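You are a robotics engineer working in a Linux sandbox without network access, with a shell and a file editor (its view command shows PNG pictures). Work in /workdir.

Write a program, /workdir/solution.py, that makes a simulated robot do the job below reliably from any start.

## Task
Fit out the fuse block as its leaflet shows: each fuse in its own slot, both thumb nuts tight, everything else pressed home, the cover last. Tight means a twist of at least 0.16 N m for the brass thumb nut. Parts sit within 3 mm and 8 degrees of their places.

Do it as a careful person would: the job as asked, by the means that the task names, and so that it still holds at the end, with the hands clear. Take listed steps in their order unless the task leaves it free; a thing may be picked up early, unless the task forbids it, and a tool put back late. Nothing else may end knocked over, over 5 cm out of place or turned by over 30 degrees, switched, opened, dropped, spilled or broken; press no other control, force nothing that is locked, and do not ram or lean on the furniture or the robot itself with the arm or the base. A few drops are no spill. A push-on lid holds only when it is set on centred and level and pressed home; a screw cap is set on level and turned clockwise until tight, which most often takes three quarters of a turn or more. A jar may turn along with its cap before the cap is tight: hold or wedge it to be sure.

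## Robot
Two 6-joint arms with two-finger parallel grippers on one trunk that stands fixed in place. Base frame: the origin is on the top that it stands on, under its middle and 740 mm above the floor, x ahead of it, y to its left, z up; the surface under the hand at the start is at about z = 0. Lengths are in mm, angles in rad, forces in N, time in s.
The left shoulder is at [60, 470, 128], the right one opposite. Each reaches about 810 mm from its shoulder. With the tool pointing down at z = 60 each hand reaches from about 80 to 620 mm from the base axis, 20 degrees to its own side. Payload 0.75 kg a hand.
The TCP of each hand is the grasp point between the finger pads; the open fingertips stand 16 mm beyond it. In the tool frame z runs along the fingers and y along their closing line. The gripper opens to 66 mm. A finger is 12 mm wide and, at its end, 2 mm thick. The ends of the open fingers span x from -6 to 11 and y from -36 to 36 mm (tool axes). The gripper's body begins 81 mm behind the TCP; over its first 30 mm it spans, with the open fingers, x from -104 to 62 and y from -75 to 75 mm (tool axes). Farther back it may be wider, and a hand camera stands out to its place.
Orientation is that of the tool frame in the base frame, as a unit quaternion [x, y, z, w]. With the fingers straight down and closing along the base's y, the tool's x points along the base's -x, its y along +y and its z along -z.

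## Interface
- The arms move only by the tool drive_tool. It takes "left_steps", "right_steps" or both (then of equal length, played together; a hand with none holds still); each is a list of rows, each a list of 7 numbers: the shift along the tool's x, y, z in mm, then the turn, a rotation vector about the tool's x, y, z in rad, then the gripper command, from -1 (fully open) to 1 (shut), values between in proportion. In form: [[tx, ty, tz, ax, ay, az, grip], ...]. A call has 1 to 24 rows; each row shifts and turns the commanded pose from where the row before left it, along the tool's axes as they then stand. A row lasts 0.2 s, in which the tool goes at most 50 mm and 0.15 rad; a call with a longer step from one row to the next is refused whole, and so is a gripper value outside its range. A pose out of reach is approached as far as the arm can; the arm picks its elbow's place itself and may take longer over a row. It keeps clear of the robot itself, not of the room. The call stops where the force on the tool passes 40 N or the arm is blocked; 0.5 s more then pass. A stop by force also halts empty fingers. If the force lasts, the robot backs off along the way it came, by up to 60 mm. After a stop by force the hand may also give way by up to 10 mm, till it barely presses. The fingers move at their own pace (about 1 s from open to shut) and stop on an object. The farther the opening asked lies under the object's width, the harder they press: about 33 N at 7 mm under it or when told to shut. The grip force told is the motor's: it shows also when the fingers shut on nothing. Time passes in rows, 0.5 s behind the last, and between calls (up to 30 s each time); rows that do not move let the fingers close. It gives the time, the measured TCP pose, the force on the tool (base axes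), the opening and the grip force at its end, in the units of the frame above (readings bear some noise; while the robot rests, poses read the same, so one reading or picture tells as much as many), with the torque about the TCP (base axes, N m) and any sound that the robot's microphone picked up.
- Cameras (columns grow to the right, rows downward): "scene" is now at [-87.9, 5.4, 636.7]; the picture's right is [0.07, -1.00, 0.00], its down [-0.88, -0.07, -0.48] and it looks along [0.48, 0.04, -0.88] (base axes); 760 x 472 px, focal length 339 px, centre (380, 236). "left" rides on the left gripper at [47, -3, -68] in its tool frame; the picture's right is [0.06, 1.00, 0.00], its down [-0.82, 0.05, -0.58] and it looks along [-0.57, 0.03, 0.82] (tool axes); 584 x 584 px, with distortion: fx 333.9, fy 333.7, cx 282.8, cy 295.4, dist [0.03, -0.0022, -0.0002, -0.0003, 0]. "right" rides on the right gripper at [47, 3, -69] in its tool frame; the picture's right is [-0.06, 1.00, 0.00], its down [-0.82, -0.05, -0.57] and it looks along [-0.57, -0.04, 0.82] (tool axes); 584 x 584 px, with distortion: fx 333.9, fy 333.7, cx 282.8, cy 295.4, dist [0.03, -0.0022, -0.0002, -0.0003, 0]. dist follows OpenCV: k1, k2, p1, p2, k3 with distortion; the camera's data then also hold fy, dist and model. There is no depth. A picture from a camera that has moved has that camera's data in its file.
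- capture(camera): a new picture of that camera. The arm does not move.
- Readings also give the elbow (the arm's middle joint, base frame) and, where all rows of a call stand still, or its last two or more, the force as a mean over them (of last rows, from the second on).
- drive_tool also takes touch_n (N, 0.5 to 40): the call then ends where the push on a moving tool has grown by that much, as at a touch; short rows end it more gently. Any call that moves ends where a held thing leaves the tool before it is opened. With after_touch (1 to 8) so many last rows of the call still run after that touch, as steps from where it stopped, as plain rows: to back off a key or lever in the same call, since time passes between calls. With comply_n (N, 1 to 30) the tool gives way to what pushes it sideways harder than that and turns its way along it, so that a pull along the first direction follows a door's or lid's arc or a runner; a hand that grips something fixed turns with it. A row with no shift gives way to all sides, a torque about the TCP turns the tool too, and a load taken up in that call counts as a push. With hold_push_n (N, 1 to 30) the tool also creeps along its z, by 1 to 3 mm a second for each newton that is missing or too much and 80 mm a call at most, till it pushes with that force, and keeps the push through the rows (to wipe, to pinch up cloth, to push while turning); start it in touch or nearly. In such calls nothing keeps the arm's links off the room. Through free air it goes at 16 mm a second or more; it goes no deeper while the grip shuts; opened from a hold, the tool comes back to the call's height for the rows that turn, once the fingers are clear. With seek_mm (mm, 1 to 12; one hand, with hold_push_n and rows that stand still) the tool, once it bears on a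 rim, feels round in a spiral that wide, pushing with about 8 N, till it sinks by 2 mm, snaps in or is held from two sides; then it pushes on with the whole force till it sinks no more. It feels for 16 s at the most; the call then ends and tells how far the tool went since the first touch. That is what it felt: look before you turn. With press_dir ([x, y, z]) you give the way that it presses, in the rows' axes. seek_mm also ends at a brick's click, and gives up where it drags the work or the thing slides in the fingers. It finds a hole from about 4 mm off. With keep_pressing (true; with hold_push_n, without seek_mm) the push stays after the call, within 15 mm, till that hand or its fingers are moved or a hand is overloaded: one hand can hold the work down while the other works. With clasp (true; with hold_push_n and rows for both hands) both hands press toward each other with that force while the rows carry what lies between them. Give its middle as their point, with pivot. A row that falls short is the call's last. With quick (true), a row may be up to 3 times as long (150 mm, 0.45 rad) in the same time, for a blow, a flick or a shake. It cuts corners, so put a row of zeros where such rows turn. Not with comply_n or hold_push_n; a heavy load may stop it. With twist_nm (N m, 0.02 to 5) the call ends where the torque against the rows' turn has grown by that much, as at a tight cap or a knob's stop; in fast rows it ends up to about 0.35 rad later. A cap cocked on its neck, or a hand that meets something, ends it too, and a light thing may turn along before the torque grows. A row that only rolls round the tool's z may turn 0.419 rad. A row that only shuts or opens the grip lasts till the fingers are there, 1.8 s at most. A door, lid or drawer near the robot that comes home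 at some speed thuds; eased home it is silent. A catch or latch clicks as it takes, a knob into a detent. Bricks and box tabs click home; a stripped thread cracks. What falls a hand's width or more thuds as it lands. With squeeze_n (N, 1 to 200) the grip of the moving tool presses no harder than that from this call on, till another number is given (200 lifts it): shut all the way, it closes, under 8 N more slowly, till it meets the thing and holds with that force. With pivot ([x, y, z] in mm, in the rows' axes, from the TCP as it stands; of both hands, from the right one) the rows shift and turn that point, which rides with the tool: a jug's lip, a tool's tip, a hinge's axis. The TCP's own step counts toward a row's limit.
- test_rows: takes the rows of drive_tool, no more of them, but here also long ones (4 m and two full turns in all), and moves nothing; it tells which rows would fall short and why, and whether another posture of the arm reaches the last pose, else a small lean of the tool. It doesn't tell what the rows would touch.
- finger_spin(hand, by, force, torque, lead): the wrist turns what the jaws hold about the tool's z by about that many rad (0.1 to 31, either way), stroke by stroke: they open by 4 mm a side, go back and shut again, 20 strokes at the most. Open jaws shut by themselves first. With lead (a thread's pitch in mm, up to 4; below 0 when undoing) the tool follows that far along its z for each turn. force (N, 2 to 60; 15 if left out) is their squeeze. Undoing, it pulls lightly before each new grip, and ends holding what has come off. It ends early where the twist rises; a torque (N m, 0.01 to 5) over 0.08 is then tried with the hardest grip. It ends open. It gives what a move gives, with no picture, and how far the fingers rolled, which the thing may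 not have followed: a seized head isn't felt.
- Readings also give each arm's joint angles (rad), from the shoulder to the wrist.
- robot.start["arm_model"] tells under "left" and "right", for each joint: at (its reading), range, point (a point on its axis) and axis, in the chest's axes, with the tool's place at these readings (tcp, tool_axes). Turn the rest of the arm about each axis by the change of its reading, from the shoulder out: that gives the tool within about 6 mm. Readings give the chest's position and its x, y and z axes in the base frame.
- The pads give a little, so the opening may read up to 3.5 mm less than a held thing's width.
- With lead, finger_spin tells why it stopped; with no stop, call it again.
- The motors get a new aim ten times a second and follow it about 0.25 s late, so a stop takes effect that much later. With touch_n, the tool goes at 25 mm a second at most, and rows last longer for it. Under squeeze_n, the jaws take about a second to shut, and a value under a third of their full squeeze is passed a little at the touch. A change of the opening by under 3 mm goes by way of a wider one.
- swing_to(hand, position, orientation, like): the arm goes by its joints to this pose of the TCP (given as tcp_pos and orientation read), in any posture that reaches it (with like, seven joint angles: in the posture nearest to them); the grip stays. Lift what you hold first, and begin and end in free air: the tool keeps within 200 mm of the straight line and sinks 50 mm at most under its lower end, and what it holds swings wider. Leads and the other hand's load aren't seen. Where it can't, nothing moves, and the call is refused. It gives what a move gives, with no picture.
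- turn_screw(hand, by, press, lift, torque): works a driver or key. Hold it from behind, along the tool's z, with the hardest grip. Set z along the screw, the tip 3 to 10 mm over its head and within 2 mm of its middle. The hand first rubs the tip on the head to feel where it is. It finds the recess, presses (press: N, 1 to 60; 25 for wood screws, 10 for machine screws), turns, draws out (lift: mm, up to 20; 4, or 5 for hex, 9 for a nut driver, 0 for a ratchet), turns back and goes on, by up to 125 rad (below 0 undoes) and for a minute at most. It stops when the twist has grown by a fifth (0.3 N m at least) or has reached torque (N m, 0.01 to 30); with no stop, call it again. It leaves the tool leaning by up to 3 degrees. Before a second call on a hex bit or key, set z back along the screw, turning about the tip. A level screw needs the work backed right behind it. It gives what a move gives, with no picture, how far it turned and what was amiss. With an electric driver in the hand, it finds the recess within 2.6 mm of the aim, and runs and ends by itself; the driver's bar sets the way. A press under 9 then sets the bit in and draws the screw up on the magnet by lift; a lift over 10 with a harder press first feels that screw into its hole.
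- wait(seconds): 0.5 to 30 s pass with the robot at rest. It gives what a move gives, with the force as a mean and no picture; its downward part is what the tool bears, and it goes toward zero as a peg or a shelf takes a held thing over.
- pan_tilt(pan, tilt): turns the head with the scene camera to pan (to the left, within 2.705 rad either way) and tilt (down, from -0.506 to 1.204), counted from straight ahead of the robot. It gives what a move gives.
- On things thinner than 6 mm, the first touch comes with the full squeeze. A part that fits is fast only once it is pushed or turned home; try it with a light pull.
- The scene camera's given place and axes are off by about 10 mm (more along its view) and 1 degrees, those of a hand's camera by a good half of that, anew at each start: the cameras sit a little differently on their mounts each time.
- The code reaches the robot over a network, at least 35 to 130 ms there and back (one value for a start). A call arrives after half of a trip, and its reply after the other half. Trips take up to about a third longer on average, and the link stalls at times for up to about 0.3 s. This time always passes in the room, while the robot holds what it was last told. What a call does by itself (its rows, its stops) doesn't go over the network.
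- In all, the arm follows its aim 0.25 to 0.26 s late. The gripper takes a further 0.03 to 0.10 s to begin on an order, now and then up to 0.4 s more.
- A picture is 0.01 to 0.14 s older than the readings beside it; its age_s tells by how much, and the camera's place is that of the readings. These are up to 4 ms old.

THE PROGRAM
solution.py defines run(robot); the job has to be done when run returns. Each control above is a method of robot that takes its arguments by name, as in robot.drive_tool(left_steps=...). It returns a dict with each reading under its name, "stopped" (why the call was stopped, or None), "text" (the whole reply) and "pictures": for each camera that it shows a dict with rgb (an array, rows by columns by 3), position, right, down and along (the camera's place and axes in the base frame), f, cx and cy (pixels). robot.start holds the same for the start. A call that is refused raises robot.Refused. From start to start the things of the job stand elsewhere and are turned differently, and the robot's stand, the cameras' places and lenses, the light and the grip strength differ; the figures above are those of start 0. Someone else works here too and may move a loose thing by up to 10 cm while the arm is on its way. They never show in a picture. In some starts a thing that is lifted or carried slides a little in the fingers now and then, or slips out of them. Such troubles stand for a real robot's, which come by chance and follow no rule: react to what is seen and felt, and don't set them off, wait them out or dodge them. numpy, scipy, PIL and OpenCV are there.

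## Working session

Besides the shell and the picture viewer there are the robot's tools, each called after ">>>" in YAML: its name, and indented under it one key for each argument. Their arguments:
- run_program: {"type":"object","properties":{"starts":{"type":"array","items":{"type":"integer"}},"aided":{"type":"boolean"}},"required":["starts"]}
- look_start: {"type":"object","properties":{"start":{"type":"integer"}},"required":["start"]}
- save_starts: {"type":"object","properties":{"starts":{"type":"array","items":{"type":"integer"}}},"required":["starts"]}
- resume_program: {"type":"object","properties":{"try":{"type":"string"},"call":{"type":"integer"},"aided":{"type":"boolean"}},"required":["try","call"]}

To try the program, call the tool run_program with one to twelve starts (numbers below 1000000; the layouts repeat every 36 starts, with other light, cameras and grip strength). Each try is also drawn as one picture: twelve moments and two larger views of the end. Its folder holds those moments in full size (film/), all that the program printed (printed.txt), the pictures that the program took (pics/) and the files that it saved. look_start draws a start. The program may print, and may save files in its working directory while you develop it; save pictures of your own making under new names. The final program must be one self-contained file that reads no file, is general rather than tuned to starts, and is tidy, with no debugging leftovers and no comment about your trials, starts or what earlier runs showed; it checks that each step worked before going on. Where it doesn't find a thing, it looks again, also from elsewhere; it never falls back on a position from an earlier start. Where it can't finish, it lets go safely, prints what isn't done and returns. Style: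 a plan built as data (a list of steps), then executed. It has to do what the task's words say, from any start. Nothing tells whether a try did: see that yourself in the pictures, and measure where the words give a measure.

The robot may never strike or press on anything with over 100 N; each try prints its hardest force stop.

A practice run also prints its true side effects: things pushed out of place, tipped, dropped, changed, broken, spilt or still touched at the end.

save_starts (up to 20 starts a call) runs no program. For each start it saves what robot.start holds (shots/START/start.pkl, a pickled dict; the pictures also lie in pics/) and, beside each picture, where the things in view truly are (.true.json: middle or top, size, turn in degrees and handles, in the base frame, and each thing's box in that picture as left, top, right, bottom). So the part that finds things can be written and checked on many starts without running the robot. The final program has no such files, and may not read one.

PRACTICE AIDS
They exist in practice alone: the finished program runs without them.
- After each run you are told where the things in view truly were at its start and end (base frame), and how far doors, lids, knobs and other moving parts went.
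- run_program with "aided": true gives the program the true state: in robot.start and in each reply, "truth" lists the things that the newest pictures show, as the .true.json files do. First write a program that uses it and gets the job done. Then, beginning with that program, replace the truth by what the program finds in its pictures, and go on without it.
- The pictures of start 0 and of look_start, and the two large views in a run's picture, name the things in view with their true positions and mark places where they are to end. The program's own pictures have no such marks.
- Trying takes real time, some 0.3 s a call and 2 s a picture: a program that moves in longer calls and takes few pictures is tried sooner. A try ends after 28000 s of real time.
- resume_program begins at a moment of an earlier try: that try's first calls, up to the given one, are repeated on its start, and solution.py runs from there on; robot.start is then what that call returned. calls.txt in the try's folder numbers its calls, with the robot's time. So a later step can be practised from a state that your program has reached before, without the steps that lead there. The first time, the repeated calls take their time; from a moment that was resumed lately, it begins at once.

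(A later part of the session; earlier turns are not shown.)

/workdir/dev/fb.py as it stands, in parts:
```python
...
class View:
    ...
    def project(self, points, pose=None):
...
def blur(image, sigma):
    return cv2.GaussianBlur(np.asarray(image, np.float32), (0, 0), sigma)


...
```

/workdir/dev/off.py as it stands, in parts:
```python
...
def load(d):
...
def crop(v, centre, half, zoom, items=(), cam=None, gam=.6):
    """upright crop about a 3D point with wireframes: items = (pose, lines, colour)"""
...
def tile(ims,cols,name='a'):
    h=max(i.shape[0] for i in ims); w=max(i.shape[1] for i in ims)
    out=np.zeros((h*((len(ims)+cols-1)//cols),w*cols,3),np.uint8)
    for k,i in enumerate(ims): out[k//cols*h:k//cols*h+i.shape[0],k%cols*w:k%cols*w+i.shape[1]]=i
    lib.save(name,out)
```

>>> run_program:
  starts: [0,7,13,14,17,21,24,30,34,18]
  aided: true

```text
start 0: the program ran to its end; ended at 213 s after 108 calls; force stops 0; side effects: none; picture: runs/013_start0/film.png
truly, at the start (base frame, mm): main fuse strip middle [224.0, -387.0, 7.0], turned 156.0 degrees; orange fuse middle [356.0, 230.0, 3.0], turned 151.0 degrees; red fuse middle [162.0, 361.0, 3.0], turned -107.0 degrees; blue fuse middle [213.0, 140.0, 8.0], turned -90.0 degrees; yellow fuse middle [333.0, 156.0, 3.0], turned 33.0 degrees; white fuse middle [105.0, -23.0, 3.0], turned -91.0 degrees; green fuse middle [273.0, 469.0, 3.0], turned 39.0 degrees; black relay middle [128.0, 239.0, 18.0], turned 149.0 degrees; black relay middle [126.0, 151.0, 18.0], turned -24.0 degrees; silver flasher can middle [334.0, 73.0, 22.0], turned 156.0 degrees; brass thumb nut middle [63.0, -55.0, 7.0], turned 157.0 degrees; red stud boot middle [286.0, -296.0, 7.0], turned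 138.0 degrees; brass thumb nut middle [201.0, -244.0, 7.0], turned -157.0 degrees; red stud boot middle [203.0, -182.0, 7.0], turned -49.0 degrees; clear cover middle [391.0, -120.0, 48.0], turned 78.0 degrees; fuse rest middle [270.0, 305.0, 7.0], turned -90.0 degrees
truly, at the end (base frame, mm): main fuse strip middle [224.0, -387.0, 7.0], turned 156.0 degrees; orange fuse middle [356.0, 230.0, 3.0], turned 151.0 degrees; red fuse middle [162.0, 361.0, 3.0], turned -107.0 degrees; blue fuse middle [213.0, 140.0, 8.0], turned -90.0 degrees; yellow fuse middle [333.0, 156.0, 3.0], turned 33.0 degrees; white fuse middle [105.0, -23.0, 3.0], turned -91.0 degrees; green fuse middle [273.0, 469.0, 3.0], turned 39.0 degrees; black relay middle [128.0, 239.0, 18.0], turned 149.0 degrees; black relay middle [126.0, 151.0, 18.0], turned -24.0 degrees; silver flasher can middle [334.0, 73.0, 22.0], turned 156.0 degrees; brass thumb nut middle [63.0, -55.0, 7.0], turned 157.0 degrees; red stud boot middle [286.0, -296.0, 7.0], turned 138.0 degrees; brass thumb nut middle [201.0, -244.0, 7.0], turned -157.0 degrees; red stud boot middle [203.0, -182.0, 7.0], turned -49.0 degrees; clear cover middle [391.0, -120.0, 48.0], turned 78.0 degrees; fuse rest middle [270.0, 305.0, 7.0], turned -90.0 degrees

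start 7: the program ran to its end; ended at 190 s after 102 calls; force stops 0; side effects: none; picture: runs/013_start7/film.png
truly, at the start (base frame, mm): main fuse strip middle [431.0, -197.0, 7.0], turned -12.0 degrees; orange fuse middle [207.0, 21.0, 11.0], turned -92.0 degrees; red fuse middle [177.0, 427.0, 3.0], turned -119.0 degrees; blue fuse middle [233.0, 371.0, 3.0], turned 76.0 degrees; yellow fuse middle [339.0, 11.0, 10.0], turned -174.0 degrees; white fuse middle [456.0, 202.0, 3.0], turned 171.0 degrees; green fuse middle [126.0, 252.0, 3.0], turned 56.0 degrees; black relay middle [413.0, 261.0, 18.0], turned -23.0 degrees; black relay middle [253.0, 50.0, 18.0], turned -54.0 degrees; silver flasher can middle [122.0, -31.0, 22.0], turned 22.0 degrees; brass thumb nut middle [255.0, -318.0, 7.0], turned 137.0 degrees; red stud boot middle [145.0, -249.0, 7.0], turned -143.0 degrees; brass thumb nut middle [190.0, -296.0, 7.0], turned -133.0 degrees; red stud boot middle [113.0, -170.0, 7.0], turned -87.0 degrees; clear cover middle [414.0, -384.0, 48.0], turned 69.0 degrees; fuse rest middle [270.0, 205.0, 7.0], turned -90.0 degrees
truly, at the end (base frame, mm): main fuse strip middle [431.0, -197.0, 7.0], turned -12.0 degrees; orange fuse middle [207.0, 21.0, 11.0], turned -92.0 degrees; red fuse middle [177.0, 427.0, 3.0], turned -119.0 degrees; blue fuse middle [233.0, 371.0, 3.0], turned 76.0 degrees; yellow fuse middle [339.0, 11.0, 10.0], turned -174.0 degrees; white fuse middle [456.0, 202.0, 3.0], turned 171.0 degrees; green fuse middle [126.0, 252.0, 3.0], turned 56.0 degrees; black relay middle [413.0, 261.0, 18.0], turned -23.0 degrees; black relay middle [226.0, 64.0, 18.0], turned -53.0 degrees; silver flasher can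 middle [122.0, -31.0, 22.0], turned 22.0 degrees; brass thumb nut middle [255.0, -318.0, 7.0], turned 137.0 degrees; red stud boot middle [145.0, -249.0, 7.0], turned -143.0 degrees; brass thumb nut middle [190.0, -296.0, 7.0], turned -133.0 degrees; red stud boot middle [113.0, -170.0, 7.0], turned -87.0 degrees; clear cover middle [414.0, -384.0, 48.0], turned 69.0 degrees; fuse rest middle [270.0, 205.0, 7.0], turned -90.0 degrees

start 13: the program ran to its end; ended at 194 s after 107 calls; force stops 0; side effects: none; picture: runs/013_start13/film.png
truly, at the start (base frame, mm): main fuse strip middle [124.0, -345.0, 7.0], turned -55.0 degrees; orange fuse middle [101.0, 320.0, 3.0], turned -63.0 degrees; red fuse middle [362.0, 408.0, 3.0], turned -105.0 degrees; blue fuse middle [472.0, 156.0, 3.0], turned 151.0 degrees; yellow fuse middle [165.0, 296.0, 3.0], turned 52.0 degrees; white fuse middle [233.0, -73.0, 18.0], turned -168.0 degrees; green fuse middle [478.0, 324.0, 3.0], turned 89.0 degrees; black relay middle [53.0, 185.0, 18.0], turned 135.0 degrees; black relay middle [377.0, 44.0, 18.0], turned 45.0 degrees; silver flasher can middle [294.0, 96.0, 22.0], turned 59.0 degrees; brass thumb nut middle [471.0, -5.0, 7.0], turned 175.0 degrees; red stud boot middle [224.0, -244.0, 7.0], turned -146.0 degrees; brass thumb nut middle [101.0, -86.0, 7.0], turned 165.0 degrees; clear cover middle [383.0, -357.0, 48.0], turned 140.0 degrees; fuse rest middle [320.0, 255.0, 7.0], turned -90.0 degrees; leaflet middle [622.0, 82.0, 133.0], turned -87.0 degrees
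truly, at the end (base frame, mm): main fuse strip middle [124.0, -345.0, 7.0], turned -55.0 degrees; orange fuse middle [101.0, 320.0, 3.0], turned -63.0 degrees; red fuse middle [362.0, 408.0, 3.0], turned -105.0 degrees; yellow fuse middle [165.0, 296.0, 3.0], turned 52.0 degrees; white fuse middle [233.0, -73.0, 18.0], turned -168.0 degrees; green fuse middle [478.0, 324.0, 3.0], turned 89.0 degrees; black relay middle [53.0, 185.0, 18.0], turned 135.0 degrees; black relay middle [377.0, 44.0, 18.0], turned 45.0 degrees; silver flasher can middle [294.0, 96.0, 22.0], turned 59.0 degrees; brass thumb nut middle [471.0, -5.0, 7.0], turned 175.0 degrees; red stud boot middle [224.0, -244.0, 7.0], turned -146.0 degrees; brass thumb nut middle [101.0, -86.0, 7.0], turned 165.0 degrees; clear cover middle [383.0, -357.0, 48.0], turned 140.0 degrees; fuse rest middle [320.0, 255.0, 7.0], turned -90.0 degrees

start 14: the program ran to its end; ended at 192 s after 104 calls; force stops 0; side effects: none; picture: runs/013_start14/film.png
truly, at the start (base frame, mm): main fuse strip middle [193.0, -348.0, 7.0], turned 114.0 degrees; orange fuse middle [437.0, 154.0, 3.0], turned 99.0 degrees; red fuse middle [333.0, 544.0, 3.0], turned 130.0 degrees; blue fuse middle [487.0, 395.0, 3.0], turned -139.0 degrees; yellow fuse middle [207.0, 138.0, 10.0], turned -14.0 degrees; white fuse middle [437.0, 441.0, 3.0], turned 71.0 degrees; green fuse middle [420.0, 299.0, 3.0], turned 41.0 degrees; black relay middle [438.0, 230.0, 18.0], turned -89.0 degrees; black relay middle [477.0, 311.0, 18.0], turned -175.0 degrees; silver flasher can middle [450.0, 86.0, 22.0], turned 177.0 degrees; brass thumb nut middle [401.0, -23.0, 7.0], turned 118.0 degrees; red stud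 boot middle [318.0, -107.0, 7.0], turned 45.0 degrees; brass thumb nut middle [392.0, -117.0, 7.0], turned 78.0 degrees; red stud boot middle [450.0, -74.0, 7.0], turned 27.0 degrees; clear cover middle [377.0, -334.0, 48.0], turned 15.0 degrees; fuse rest middle [320.0, 355.0, 7.0], turned -90.0 degrees
truly, at the end (base frame, mm): main fuse strip middle [193.0, -348.0, 7.0], turned 114.0 degrees; orange fuse middle [437.0, 154.0, 3.0], turned 99.0 degrees; red fuse middle [333.0, 544.0, 3.0], turned 130.0 degrees; blue fuse middle [487.0, 395.0, 3.0], turned -139.0 degrees; yellow fuse middle [207.0, 138.0, 10.0], turned -14.0 degrees; white fuse middle [437.0, 441.0, 3.0], turned 71.0 degrees; green fuse middle [420.0, 299.0, 3.0], turned 41.0 degrees; black relay middle [438.0, 230.0, 18.0], turned -89.0 degrees; black relay middle [477.0, 311.0, 18.0], turned -175.0 degrees; silver flasher can middle [450.0, 86.0, 22.0], turned 177.0 degrees; brass thumb nut middle [401.0, -23.0, 7.0], turned 118.0 degrees; red stud boot middle [318.0, -107.0, 7.0], turned 45.0 degrees; brass thumb nut middle [392.0, -117.0, 7.0], turned 78.0 degrees; red stud boot middle [450.0, -74.0, 7.0], turned 27.0 degrees; clear cover middle [377.0, -334.0, 48.0], turned 15.0 degrees; fuse rest middle [320.0, 355.0, 7.0], turned -90.0 degrees

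start 17: the program ran to its end; ended at 200 s after 105 calls; force stops 0; side effects: none; picture: runs/013_start17/film.png
truly, at the start (base frame, mm): main fuse strip middle [76.0, -216.0, 7.0], turned -169.0 degrees; orange fuse middle [53.0, 118.0, 3.0], turned 42.0 degrees; red fuse middle [356.0, -44.0, 3.0], turned -4.0 degrees; blue fuse middle [323.0, -64.0, 6.0], turned -169.0 degrees; yellow fuse middle [408.0, -36.0, 3.0], turned -104.0 degrees; white fuse middle [364.0, 32.0, 3.0], turned 74.0 degrees; green fuse middle [406.0, 280.0, 3.0], turned -22.0 degrees; black relay middle [417.0, 58.0, 18.0], turned 117.0 degrees; black relay middle [375.0, -143.0, 18.0], turned -49.0 degrees; silver flasher can middle [428.0, 373.0, 22.0], turned -162.0 degrees; brass thumb nut middle [359.0, -202.0, 7.0], turned -78.0 degrees; red stud boot middle [98.0, -99.0, 7.0], turned -122.0 degrees; brass thumb nut middle [444.0, -221.0, 7.0], turned -70.0 degrees; red stud boot middle [208.0, -278.0, 7.0], turned 163.0 degrees; clear cover middle [352.0, -377.0, 48.0], turned 26.0 degrees; fuse rest middle [270.0, 205.0, 7.0], turned -90.0 degrees
truly, at the end (base frame, mm): main fuse strip middle [76.0, -216.0, 7.0], turned -169.0 degrees; orange fuse middle [53.0, 118.0, 3.0], turned 42.0 degrees; red fuse middle [356.0, -44.0, 3.0], turned -4.0 degrees; blue fuse middle [323.0, -64.0, 6.0], turned -169.0 degrees; yellow fuse middle [408.0, -36.0, 3.0], turned -104.0 degrees; white fuse middle [364.0, 32.0, 3.0], turned 74.0 degrees; green fuse middle [406.0, 280.0, 3.0], turned -22.0 degrees; black relay middle [417.0, 58.0, 18.0], turned 117.0 degrees; black relay middle [375.0, -143.0, 18.0], turned -49.0 degrees; silver flasher can middle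 [428.0, 373.0, 22.0], turned -162.0 degrees; brass thumb nut middle [359.0, -202.0, 7.0], turned -78.0 degrees; red stud boot middle [98.0, -99.0, 7.0], turned -122.0 degrees; brass thumb nut middle [444.0, -221.0, 7.0], turned -70.0 degrees; red stud boot middle [208.0, -278.0, 7.0], turned 163.0 degrees; clear cover middle [352.0, -377.0, 48.0], turned 26.0 degrees; fuse rest middle [270.0, 205.0, 7.0], turned -90.0 degrees

start 21: the program ran to its end; ended at 201 s after 104 calls; force stops 0; side effects: none; picture: runs/013_start21/film.png
truly, at the start (base frame, mm): main fuse strip middle [166.0, -65.0, 7.0], turned -93.0 degrees; orange fuse middle [373.0, 500.0, 3.0], turned 104.0 degrees; red fuse middle [209.0, 239.0, 8.0], turned -90.0 degrees; blue fuse middle [397.0, 166.0, 3.0], turned -75.0 degrees; yellow fuse middle [80.0, 295.0, 3.0], turned -77.0 degrees; white fuse middle [126.0, 236.0, 3.0], turned -67.0 degrees; green fuse middle [165.0, 194.0, 7.0], turned 0.0 degrees; black relay middle [442.0, 559.0, 18.0], turned 21.0 degrees; black relay middle [430.0, 260.0, 18.0], turned 151.0 degrees; silver flasher can middle [366.0, 89.0, 22.0], turned 75.0 degrees; brass thumb nut middle [200.0, -171.0, 7.0], turned -132.0 degrees; red stud boot middle [355.0, -219.0, 7.0], turned -102.0 degrees; brass thumb nut middle [184.0, -343.0, 7.0], turned 62.0 degrees; red stud boot middle [352.0, -129.0, 7.0], turned 4.0 degrees; clear cover middle [455.0, -178.0, 48.0], turned -100.0 degrees; leaflet middle [568.0, 162.0, 133.0], turned -91.0 degrees
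truly, at the end (base frame, mm): main fuse strip middle [166.0, -65.0, 7.0], turned -93.0 degrees; orange fuse middle [373.0, 500.0, 3.0], turned 104.0 degrees; red fuse middle [209.0, 239.0, 8.0], turned -90.0 degrees; blue fuse middle [397.0, 166.0, 3.0], turned -75.0 degrees; yellow fuse middle [80.0, 295.0, 3.0], turned -77.0 degrees; white fuse middle [126.0, 236.0, 3.0], turned -67.0 degrees; green fuse middle [165.0, 194.0, 7.0], turned 0.0 degrees; black relay middle [442.0, 559.0, 18.0], turned 21.0 degrees; black relay middle [430.0, 260.0, 18.0], turned 151.0 degrees; silver flasher can middle [366.0, 89.0, 22.0], turned 75.0 degrees; brass thumb nut middle [200.0, -171.0, 7.0], turned -132.0 degrees; red stud boot middle [355.0, -219.0, 7.0], turned -102.0 degrees; brass thumb nut middle [184.0, -343.0, 7.0], turned 62.0 degrees; red stud boot middle [352.0, -129.0, 7.0], turned 4.0 degrees; clear cover middle [455.0, -178.0, 48.0], turned -100.0 degrees; fuse rest middle [270.0, 405.0, 7.0], turned -90.0 degrees

start 24: the program ran to its end; ended at 200 s after 107 calls; force stops 0; side effects: none; picture: runs/013_start24/film.png
truly, at the start (base frame, mm): main fuse strip middle [132.0, -231.0, 7.0], turned 45.0 degrees; orange fuse middle [297.0, 371.0, 3.0], turned 85.0 degrees; red fuse middle [168.0, -9.0, 7.0], turned -3.0 degrees; blue fuse middle [385.0, 246.0, 3.0], turned -136.0 degrees; yellow fuse middle [388.0, 10.0, 3.0], turned 147.0 degrees; white fuse middle [386.0, -119.0, 3.0], turned -6.0 degrees; green fuse middle [412.0, 118.0, 3.0], turned -39.0 degrees; black relay middle [12.0, 148.0, 18.0], turned 144.0 degrees; black relay middle [136.0, 85.0, 18.0], turned -33.0 degrees; silver flasher can middle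 [413.0, 185.0, 22.0], turned 33.0 degrees; red stud boot middle [358.0, -250.0, 7.0], turned -145.0 degrees; brass thumb nut middle [424.0, -162.0, 7.0], turned 111.0 degrees; red stud boot middle [176.0, -319.0, 7.0], turned -42.0 degrees; clear cover middle [369.0, -404.0, 48.0], turned 137.0 degrees; fuse rest middle [270.0, 205.0, 7.0], turned -90.0 degrees; leaflet middle [558.0, 27.0, 133.0], turned -88.0 degrees
truly, at the end (base frame, mm): main fuse strip middle [132.0, -231.0, 7.0], turned 45.0 degrees; orange fuse middle [297.0, 371.0, 3.0], turned 85.0 degrees; red fuse middle [168.0, -9.0, 7.0], turned -3.0 degrees; blue fuse middle [385.0, 246.0, 3.0], turned -136.0 degrees; yellow fuse middle [388.0, 10.0, 3.0], turned 147.0 degrees; white fuse middle [386.0, -119.0, 3.0], turned -6.0 degrees; green fuse middle [412.0, 118.0, 3.0], turned -39.0 degrees; black relay middle [12.0, 148.0, 18.0], turned 144.0 degrees; black relay middle [136.0, 85.0, 18.0], turned -33.0 degrees; silver flasher can middle [413.0, 185.0, 22.0], turned 33.0 degrees; red stud boot middle [358.0, -250.0, 7.0], turned -145.0 degrees; brass thumb nut middle [424.0, -162.0, 7.0], turned 111.0 degrees; red stud boot middle [176.0, -319.0, 7.0], turned -42.0 degrees; clear cover middle [369.0, -404.0, 48.0], turned 137.0 degrees; fuse rest middle [270.0, 205.0, 7.0], turned -90.0 degrees

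start 30: the program ran to its end; ended at 197 s after 104 calls; force stops 0; side effects: none; picture: runs/013_start30/film.png
truly, at the start (base frame, mm): main fuse strip middle [121.0, -324.0, 7.0], turned 149.0 degrees; orange fuse middle [501.0, 299.0, 3.0], turned -117.0 degrees; red fuse middle [126.0, 370.0, 3.0], turned 64.0 degrees; blue fuse middle [479.0, 72.0, 3.0], turned -74.0 degrees; white fuse middle [234.0, -23.0, 18.0], turned 178.0 degrees; green fuse middle [190.0, 1.0, 3.0], turned 50.0 degrees; black relay middle [86.0, 291.0, 18.0], turned 103.0 degrees; black relay middle [427.0, 20.0, 18.0], turned 17.0 degrees; silver flasher can middle [468.0, 171.0, 22.0], turned -117.0 degrees; brass thumb nut middle [228.0, -282.0, 7.0], turned 6.0 degrees; red stud boot middle [309.0, -439.0, 7.0], turned -45.0 degrees; brass thumb nut middle [234.0, -217.0, 7.0], turned 9.0 degrees; red stud boot middle [302.0, -190.0, 7.0], turned -151.0 degrees; clear cover middle [456.0, -354.0, 48.0], turned 76.0 degrees; fuse rest middle [320.0, 255.0, 7.0], turned -90.0 degrees; leaflet middle [630.0, 35.0, 133.0], turned -89.0 degrees
truly, at the end (base frame, mm): main fuse strip middle [121.0, -324.0, 7.0], turned 149.0 degrees; orange fuse middle [501.0, 299.0, 3.0], turned -117.0 degrees; red fuse middle [126.0, 370.0, 3.0], turned 64.0 degrees; blue fuse middle [479.0, 72.0, 3.0], turned -74.0 degrees; white fuse middle [234.0, -23.0, 18.0], turned 178.0 degrees; green fuse middle [190.0, 1.0, 3.0], turned 50.0 degrees; black relay middle [86.0, 291.0, 18.0], turned 103.0 degrees; black relay middle [427.0, 20.0, 18.0], turned 17.0 degrees; silver flasher can middle [468.0, 171.0, 22.0], turned -117.0 degrees; brass thumb nut middle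 [228.0, -282.0, 7.0], turned 6.0 degrees; red stud boot middle [309.0, -439.0, 7.0], turned -45.0 degrees; brass thumb nut middle [234.0, -217.0, 7.0], turned 9.0 degrees; red stud boot middle [302.0, -190.0, 7.0], turned -151.0 degrees; clear cover middle [456.0, -354.0, 48.0], turned 76.0 degrees; fuse rest middle [320.0, 255.0, 7.0], turned -90.0 degrees

start 34: the program ran to its end; ended at 216 s after 111 calls; force stops 0; side effects: none; picture: runs/013_start34/film.png
truly, at the start (base frame, mm): main fuse strip middle [390.0, -356.0, 7.0], turned -168.0 degrees; orange fuse middle [359.0, 241.0, 3.0], turned -154.0 degrees; red fuse middle [175.0, 312.0, 3.0], turned -48.0 degrees; blue fuse middle [173.0, 206.0, 3.0], turned -53.0 degrees; yellow fuse middle [170.0, 91.0, 9.0], turned 0.0 degrees; white fuse middle [279.0, 167.0, 3.0], turned -115.0 degrees; green fuse middle [382.0, -72.0, 3.0], turned 90.0 degrees; black relay middle [117.0, 327.0, 18.0], turned 78.0 degrees; black relay middle [362.0, 111.0, 18.0], turned -170.0 degrees; silver flasher can middle [335.0, -60.0, 22.0], turned 18.0 degrees; brass thumb nut middle [268.0, -194.0, 7.0], turned 117.0 degrees; red stud boot middle [94.0, -21.0, 7.0], turned -72.0 degrees; brass thumb nut middle [171.0, -295.0, 7.0], turned 154.0 degrees; red stud boot middle [80.0, -245.0, 7.0], turned 124.0 degrees; clear cover middle [509.0, -151.0, 48.0], turned -4.0 degrees; fuse rest middle [270.0, 305.0, 7.0], turned -90.0 degrees
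truly, at the end (base frame, mm): main fuse strip middle [390.0, -356.0, 7.0], turned -168.0 degrees; orange fuse middle [359.0, 241.0, 3.0], turned -154.0 degrees; red fuse middle [175.0, 312.0, 3.0], turned -48.0 degrees; blue fuse middle [173.0, 206.0, 3.0], turned -53.0 degrees; yellow fuse middle [170.0, 91.0, 9.0], turned 0.0 degrees; white fuse middle [279.0, 167.0, 3.0], turned -115.0 degrees; black relay middle [117.0, 327.0, 18.0], turned 78.0 degrees; black relay middle [362.0, 111.0, 18.0], turned -170.0 degrees; silver flasher can middle [335.0, -60.0, 22.0], turned 18.0 degrees; brass thumb nut middle [268.0, -194.0, 7.0], turned 117.0 degrees; red stud boot middle [94.0, -21.0, 7.0], turned -72.0 degrees; brass thumb nut middle [171.0, -295.0, 7.0], turned 154.0 degrees; red stud boot middle [80.0, -245.0, 7.0], turned 124.0 degrees; clear cover middle [509.0, -151.0, 48.0], turned -4.0 degrees; fuse rest middle [270.0, 305.0, 7.0], turned -90.0 degrees; leaflet middle [516.0, 160.0, 133.0], turned -88.0 degrees

start 18: the program ran to its end; ended at 188 s after 102 calls; force stops 0; side effects: none; picture: runs/013_start18/film.png
truly, at the start (base frame, mm): main fuse strip middle [276.0, -378.0, 7.0], turned 167.0 degrees; orange fuse middle [180.0, 516.0, 3.0], turned 28.0 degrees; red fuse middle [189.0, 105.0, 3.0], turned 120.0 degrees; blue fuse middle [418.0, 21.0, 3.0], turned -27.0 degrees; yellow fuse middle [263.0, 521.0, 3.0], turned 10.0 degrees; white fuse middle [448.0, 300.0, 3.0], turned -31.0 degrees; green fuse middle [435.0, 106.0, 3.0], turned -33.0 degrees; black relay middle [178.0, 283.0, 18.0], turned -149.0 degrees; black relay middle [406.0, 172.0, 18.0], turned 62.0 degrees; silver flasher can middle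 [428.0, 363.0, 22.0], turned 72.0 degrees; brass thumb nut middle [464.0, 22.0, 7.0], turned -25.0 degrees; red stud boot middle [184.0, 8.0, 7.0], turned -79.0 degrees; brass thumb nut middle [161.0, -53.0, 7.0], turned 52.0 degrees; red stud boot middle [206.0, -201.0, 7.0], turned 20.0 degrees; clear cover middle [494.0, -186.0, 48.0], turned 176.0 degrees; fuse rest middle [320.0, 355.0, 7.0], turned -90.0 degrees
truly, at the end (base frame, mm): main fuse strip middle [276.0, -378.0, 7.0], turned 167.0 degrees; orange fuse middle [180.0, 516.0, 3.0], turned 28.0 degrees; red fuse middle [189.0, 105.0, 3.0], turned 120.0 degrees; blue fuse middle [418.0, 21.0, 3.0], turned -27.0 degrees; yellow fuse middle [263.0, 521.0, 3.0], turned 10.0 degrees; white fuse middle [448.0, 300.0, 3.0], turned -31.0 degrees; green fuse middle [435.0, 106.0, 3.0], turned -33.0 degrees; black relay middle [178.0, 283.0, 18.0], turned -149.0 degrees; black relay middle [481.0, 236.0, 18.0], turned 63.0 degrees; silver flasher can middle [428.0, 363.0, 22.0], turned 72.0 degrees; brass thumb nut middle [464.0, 22.0, 7.0], turned -25.0 degrees; red stud boot middle [184.0, 8.0, 7.0], turned -79.0 degrees; brass thumb nut middle [161.0, -53.0, 7.0], turned 52.0 degrees; red stud boot middle [206.0, -201.0, 7.0], turned 20.0 degrees; clear cover middle [494.0, -186.0, 48.0], turned 176.0 degrees; fuse rest middle [320.0, 355.0, 7.0], turned -90.0 degrees
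```

```bash
cd /workdir
for d in runs/013*; do echo $d $(cat $d/out.txt | cut -c1-150); done; cd dev; python3 -c "
from off import *
d='/workdir/runs/013_start17'
V,B,arms=load(d); idx,T=pickle.load(open(d+'/index.pkl','rb'))
tile([cv2.resize(V[n].rgb[::-1,::-1],None,fx=.6,fy=.6,interpolation=cv2.INTER_AREA) for n,k,t in idx if k=='survey'],5)
"
```

```text
runs/013_start0 unreachable block [238.9 6.04 0.12]
runs/013_start13 unreachable block [294.44 -45.99 1.12]
runs/013_start14 unreachable unreachable block [307.47 54.74 1.25]
runs/013_start17 unreachable unreachable block [239.64 -91.52 -0.95]
runs/013_start18 unreachable unreachable block [294.56 54.63 0.16] few views {'name': 'orange fuse', 'centre': [180.0, 516.0, 3.0], 'size': [6.0, 19.0, 20.0], 'yaw': 28.0, 'tilt': 90, 'foot_top_z': [0.0, 6.0]} [0]
runs/013_start21 unreachable unreachable unreachable block [243.06 103.96 -1.93]
runs/013_start24 unreachable unreachable block [245.97 -93.59 -1.21]
runs/013_start30 unreachable block [295.12 -44.99 0.26] few views {'name': 'red fuse', 'centre': [126.0, 370.0, 3.0], 'size': [6.0, 19.0, 20.0], 'yaw': 64.0, 'tilt': 90, 'foot_top_z': [0.0, 6.0]} [0]
runs/013_start34 block [240.8 4.91 2.46]
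runs/013_start7 unreachable unreachable block [245. -94.86 -1.33] few views {'name': 'red fuse', 'centre': [177.0, 427.0, 3.0], 'size': [6.0, 19.0, 20.0], 'yaw': -119.0, 'tilt': 90, 'foot_top_z': [0.0, 6.0]} [0]
```

View /workdir/view/a.png

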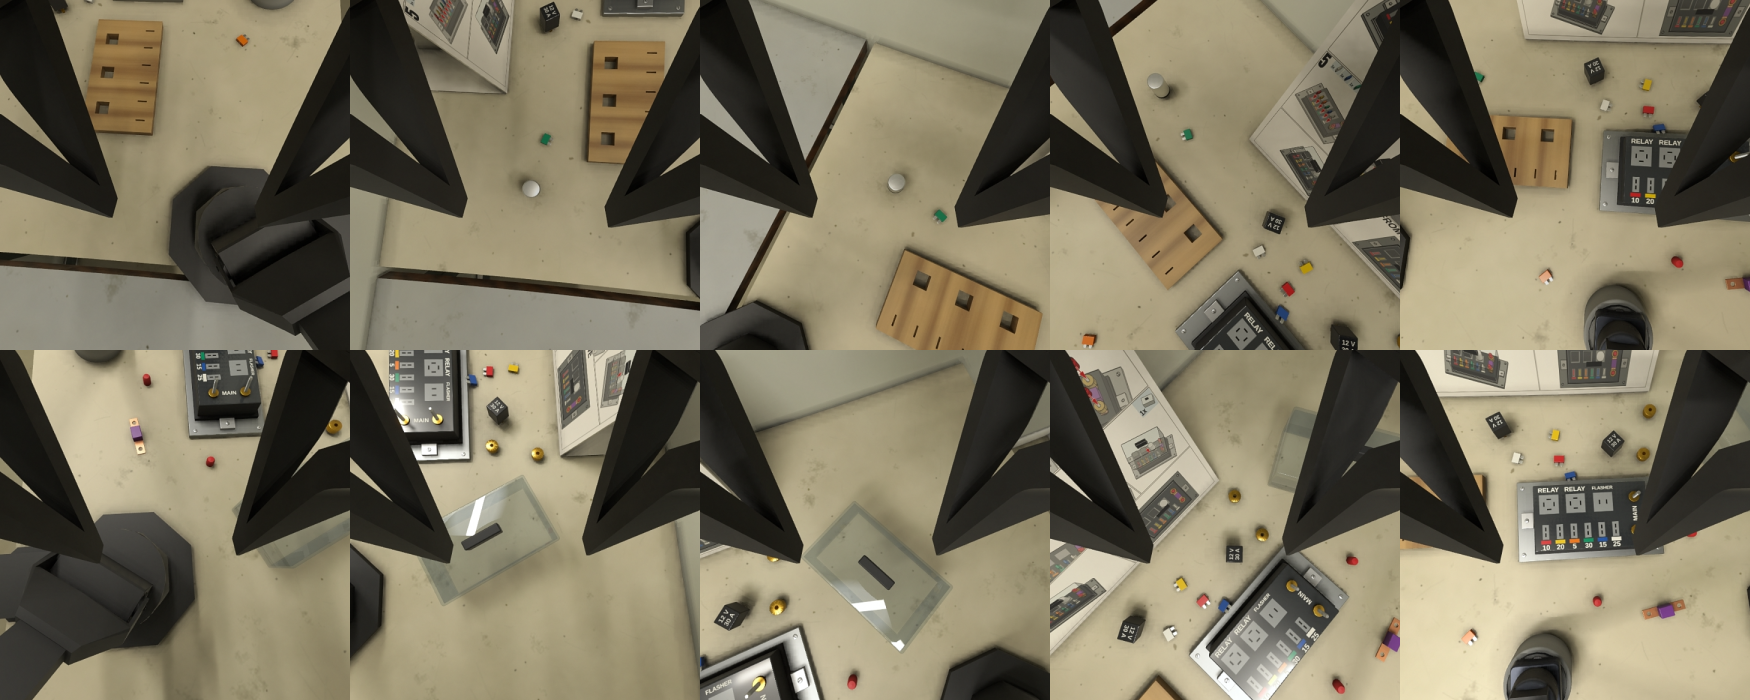

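```bash
cd /workdir/dev; cat >> off.py <<'E'
def dataset(pattern='013'):
    for d in sorted(glob.glob(f'/workdir/runs/{pattern}_*')):
        V,B,arms=load(d); idx,T=pickle.load(open(d+'/index.pkl','rb'))
        yield d.split('start')[1],V,B,arms,idx,T
E
python3 -c "
from off import *
ims=[]
for s,V,B,arms,idx,T in dataset():
    for n,k,t in idx:
        if k=='close' and t['size'][0]==6 and (t['tilt']!=90 or t['foot_top_z']!=[0,6]):
            im=crop(V[n],t['centre'],52,2.5,gam=.75); cv2.putText(im,f'{s} {t[\"tilt\"]} {t[\"foot_top_z\"]}',(2,12),0,.45,(255,255,0)); ims.append(im)
tile(ims,6)
"
```

```text
(no output)
```

View /workdir/view/a.png

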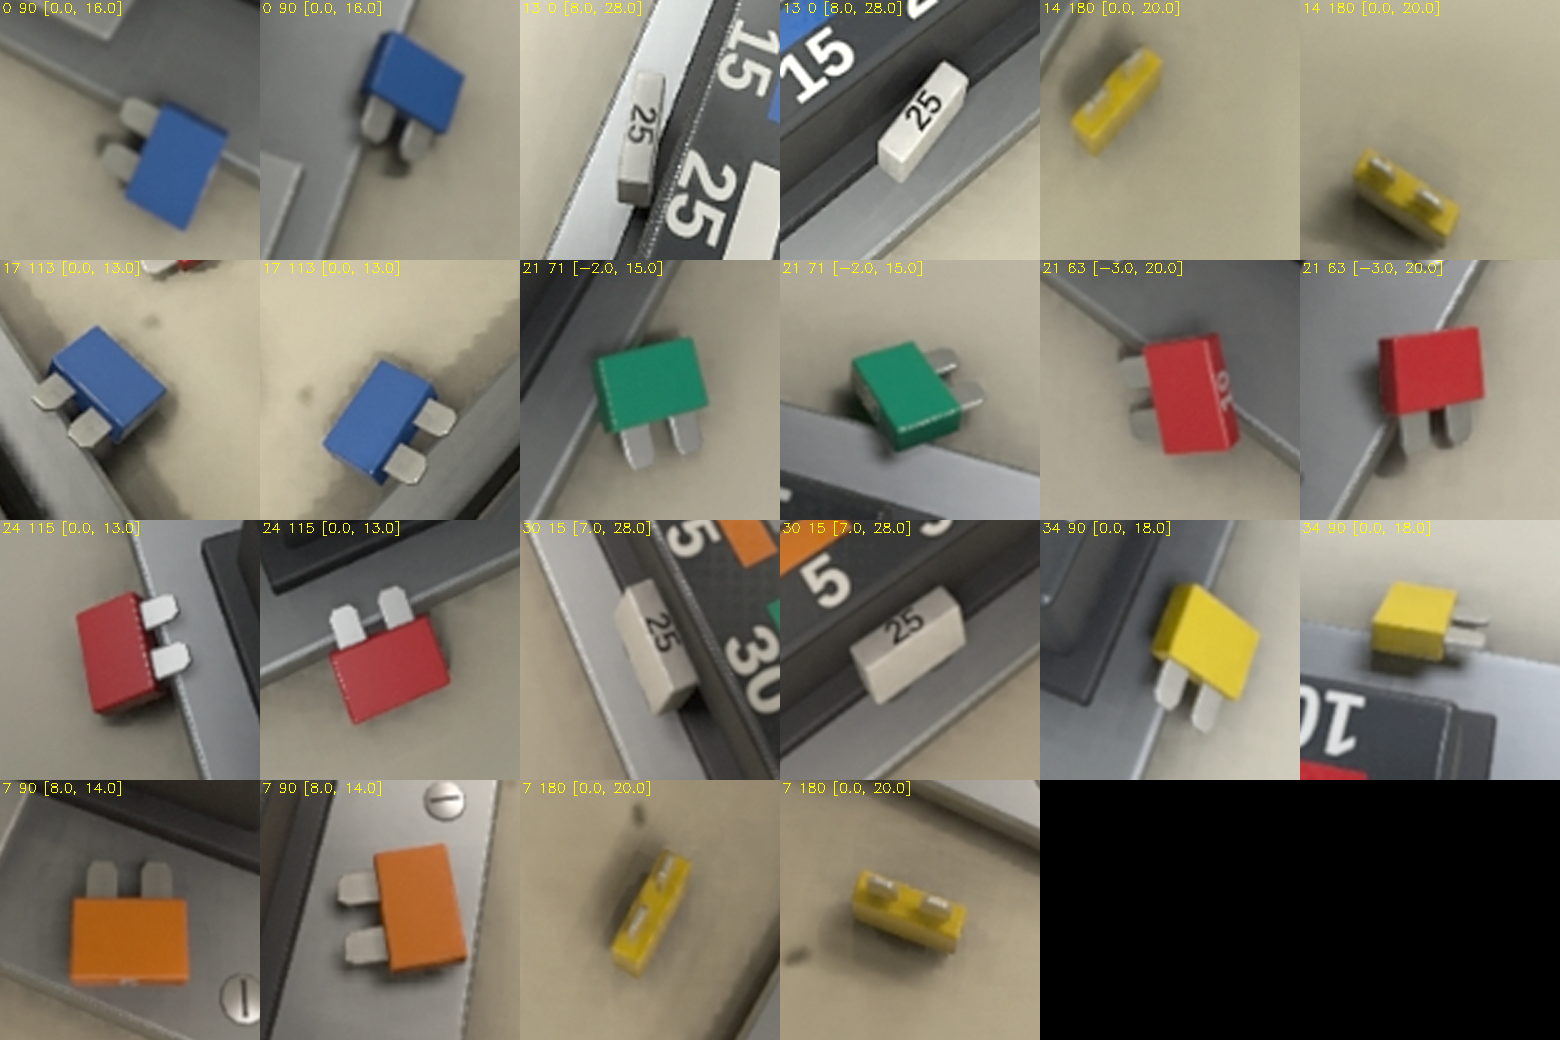

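```bash
cd /workdir/dev; python3 -c "
from off import *
rows={}
for s,V,B,arms,idx,T in dataset():
    c={}
    for n,k,t in idx:
        if k=='close':
            c[t['name']]=c.get(t['name'],0)+1
            if t['name'] in ('white fuse','silver flasher can','brass thumb nut','clear cover','black relay') and c[t['name']]==1+(int(s)%2):
                h={'clear cover':250,'white fuse':40}.get(t['name'],60)
                im=crop(V[n],t['centre'],h,85/h,gam=1); cv2.putText(im,f'{s}',(2,12),0,.45,(255,255,0)); rows.setdefault(t['name'],[]).append(im)
tile(sum([(r+r)[:10] for r in rows.values()],[]),10)
"
```

```text
(no output)
```

View /workdir/view/a.png

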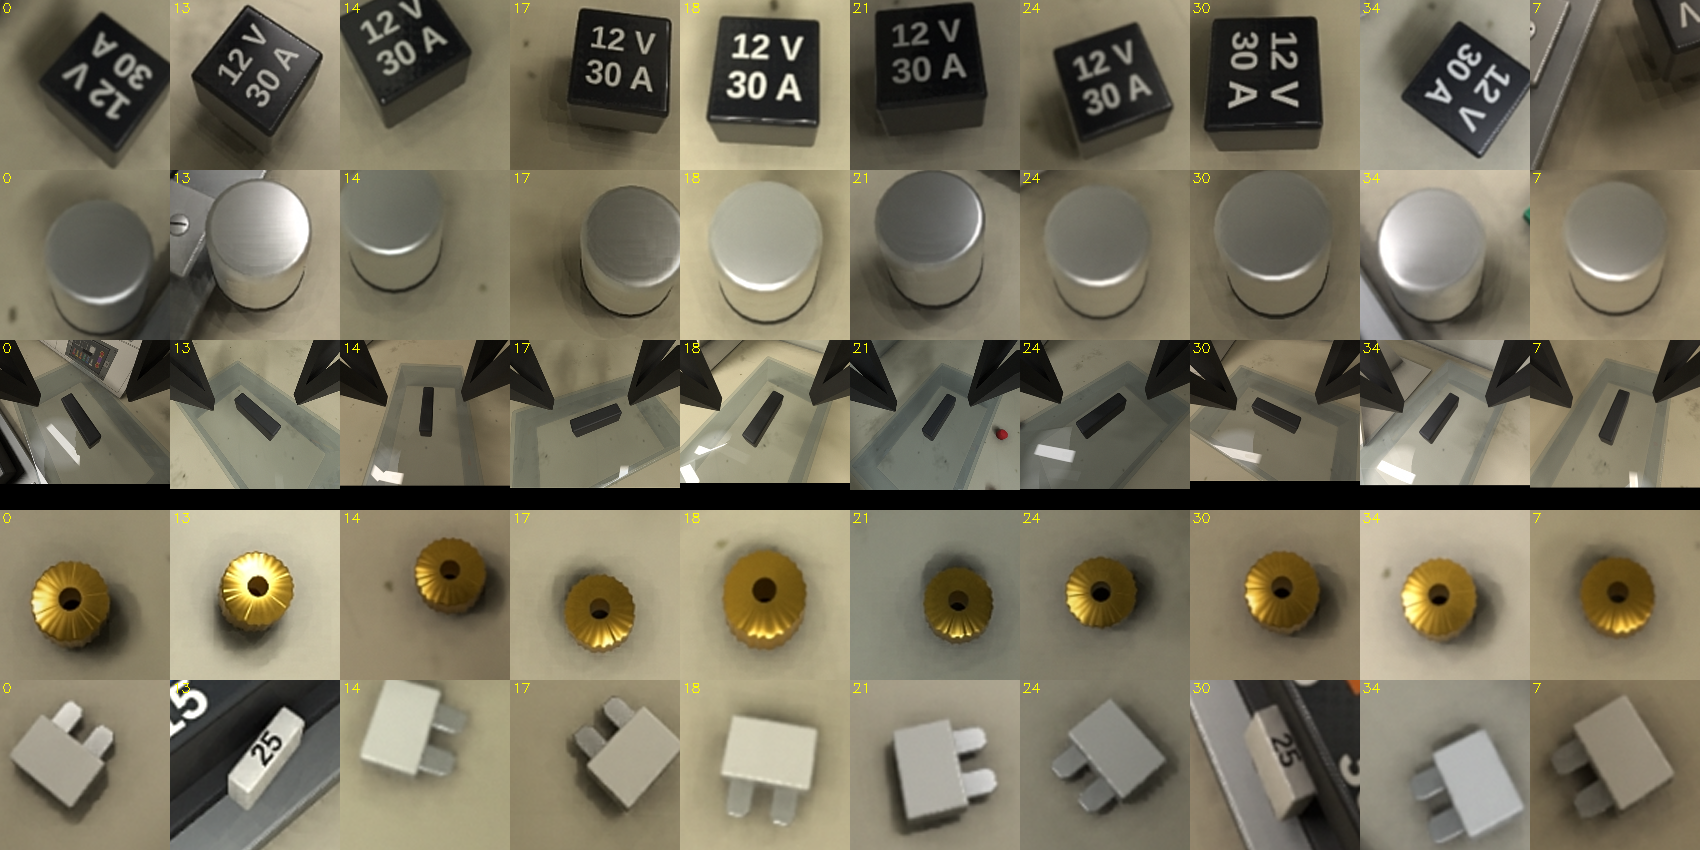

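```bash
cd /workdir/dev; cat > a11.py <<'E'
from off import *
st={}; tb=[]
for s,V,B,arms,idx,T in dataset():
    tabs={}
    for n,k,t in idx:
        v=V[n]; px=v.rgb[~v.fingers][::7].astype(float)
        tabs.setdefault(v.arm.side,[]).append(np.median(px[px.sum(1)>np.percentile(px.sum(1),35)],0))
    for h in tabs:
        a=np.array(tabs[h]); c=np.log(a/a[:,1:2])
        print(s,h,np.median(a,0),'lum',a[:,1].min(),a[:,1].max(),'cast sd',np.percentile(c,85,0)[[0,2]]-np.percentile(c,15,0)[[0,2]]) if s in('0','14','21') else 0
    for n,k,t in idx:
        if k!='close' or t['name'] in('clear cover','black relay'): continue
        v=V[n]; tab=np.median(tabs[v.arm.side],0); c=np.int32(v.project(np.array(t['centre'])))
        im=blur(v.rgb,1)[max(c[1]-50,0):c[1]+50,max(c[0]-50,0):c[0]+50]/tab*[.78,.74,.62]
        hsv=cv2.cvtColor(im.astype(np.float32),cv2.COLOR_RGB2HSV).reshape(-1,3); im=im.reshape(-1,3)
        key=hsv[:,1]*(hsv[:,2]>.25) if t['name'] not in('white fuse','silver flasher can') else -abs(im[:,2]/im[:,1]-1.0)
        if 'strip' in t['name']: key=(hsv[:,0]>240)*(hsv[:,0]<320)*hsv[:,1]
        sel=np.argsort(-key)[:500]; h=np.median(hsv[sel],0); h[0]=np.median((hsv[sel,0]+40)%360-40)
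        st.setdefault(t['name'],[]).append(h)
        if 'strip' in t['name']:
            sel=np.argsort(-1.*(hsv[:,0]<38)*hsv[:,1])[:500]; st.setdefault('copper',[]).append(np.median(hsv[sel],0))
for k,v in st.items(): print(k,*[np.percentile(np.array(v)[:,j],[0,15,50,85,100]) for j in range(3)])
E
python3 a11.py | sed 's/  */ /g'
```

```text
0 left [152. 147. 122.] lum 123.0 163.0 cast sd [0.02 0.02]
0 right [144. 135. 109.] lum 111.0 143.0 cast sd [0.01 0.02]
14 left [174. 168. 136.] lum 132.0 187.0 cast sd [0.02 0.03]
14 right [149. 134. 107.] lum 117.0 149.0 cast sd [0.02 0.03]
21 left [148. 141. 123.] lum 111.0 162.0 cast sd [0.01 0.02]
21 right [137. 138. 123.] lum 107.0 151.0 cast sd [0.01 0.03]
blue fuse [216.77 217.54 218.13 218.8 219.42] [0.64 0.69 0.73 0.76 0.78] [0.46 0.5 0.56 0.61 0.63]
silver flasher can [ 36.56 42.02 52.78 59.59 180.71] [0.01 0.04 0.06 0.07 0.09] [0.43 0.53 0.69 0.83 1.13]
yellow fuse [45.93 46.55 48.23 49.11 50.42] [0.76 0.79 0.88 0.94 0.96] [0.45 0.69 0.86 0.96 1.02]
red fuse [-0.84 -0.69 -0.26 0.24 0.66] [0.69 0.76 0.79 0.82 0.83] [0.67 0.71 0.8 0.85 0.87]
orange fuse [22.72 24.64 25.14 25.86 26.44] [0.78 0.85 0.89 0.93 0.94] [0.67 0.76 0.83 0.9 0.98]
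green fuse [150.28 155.18 156.52 158.26 158.91] [0.52 0.76 0.83 0.88 0.9 ] [0.4 0.42 0.5 0.53 0.55]
main fuse strip [280.48 281.22 283.4 284.8 288.85] [0.35 0.47 0.54 0.57 0.59] [0.46 0.5 0.55 0.58 0.64]
copper [21.12 22.68 23.28 23.91 24.22] [0.54 0.56 0.59 0.6 0.61] [0.33 0.4 0.57 0.67 0.92]
red stud boot [-0.22 0.32 1.31 2.62 4.15] [0.7 0.72 0.75 0.77 0.79] [0.46 0.54 0.69 0.8 0.86]
brass thumb nut [41.06 41.59 41.91 42.15 43.04] [0.79 0.81 0.83 0.85 0.86] [0.35 0.4 0.44 0.49 0.56]
white fuse [ 39.78 42.41 45.69 100.97 180.57] [0.01 0.02 0.1 0.11 0.12] [0.21 0.39 0.82 0.92 0.97]
```

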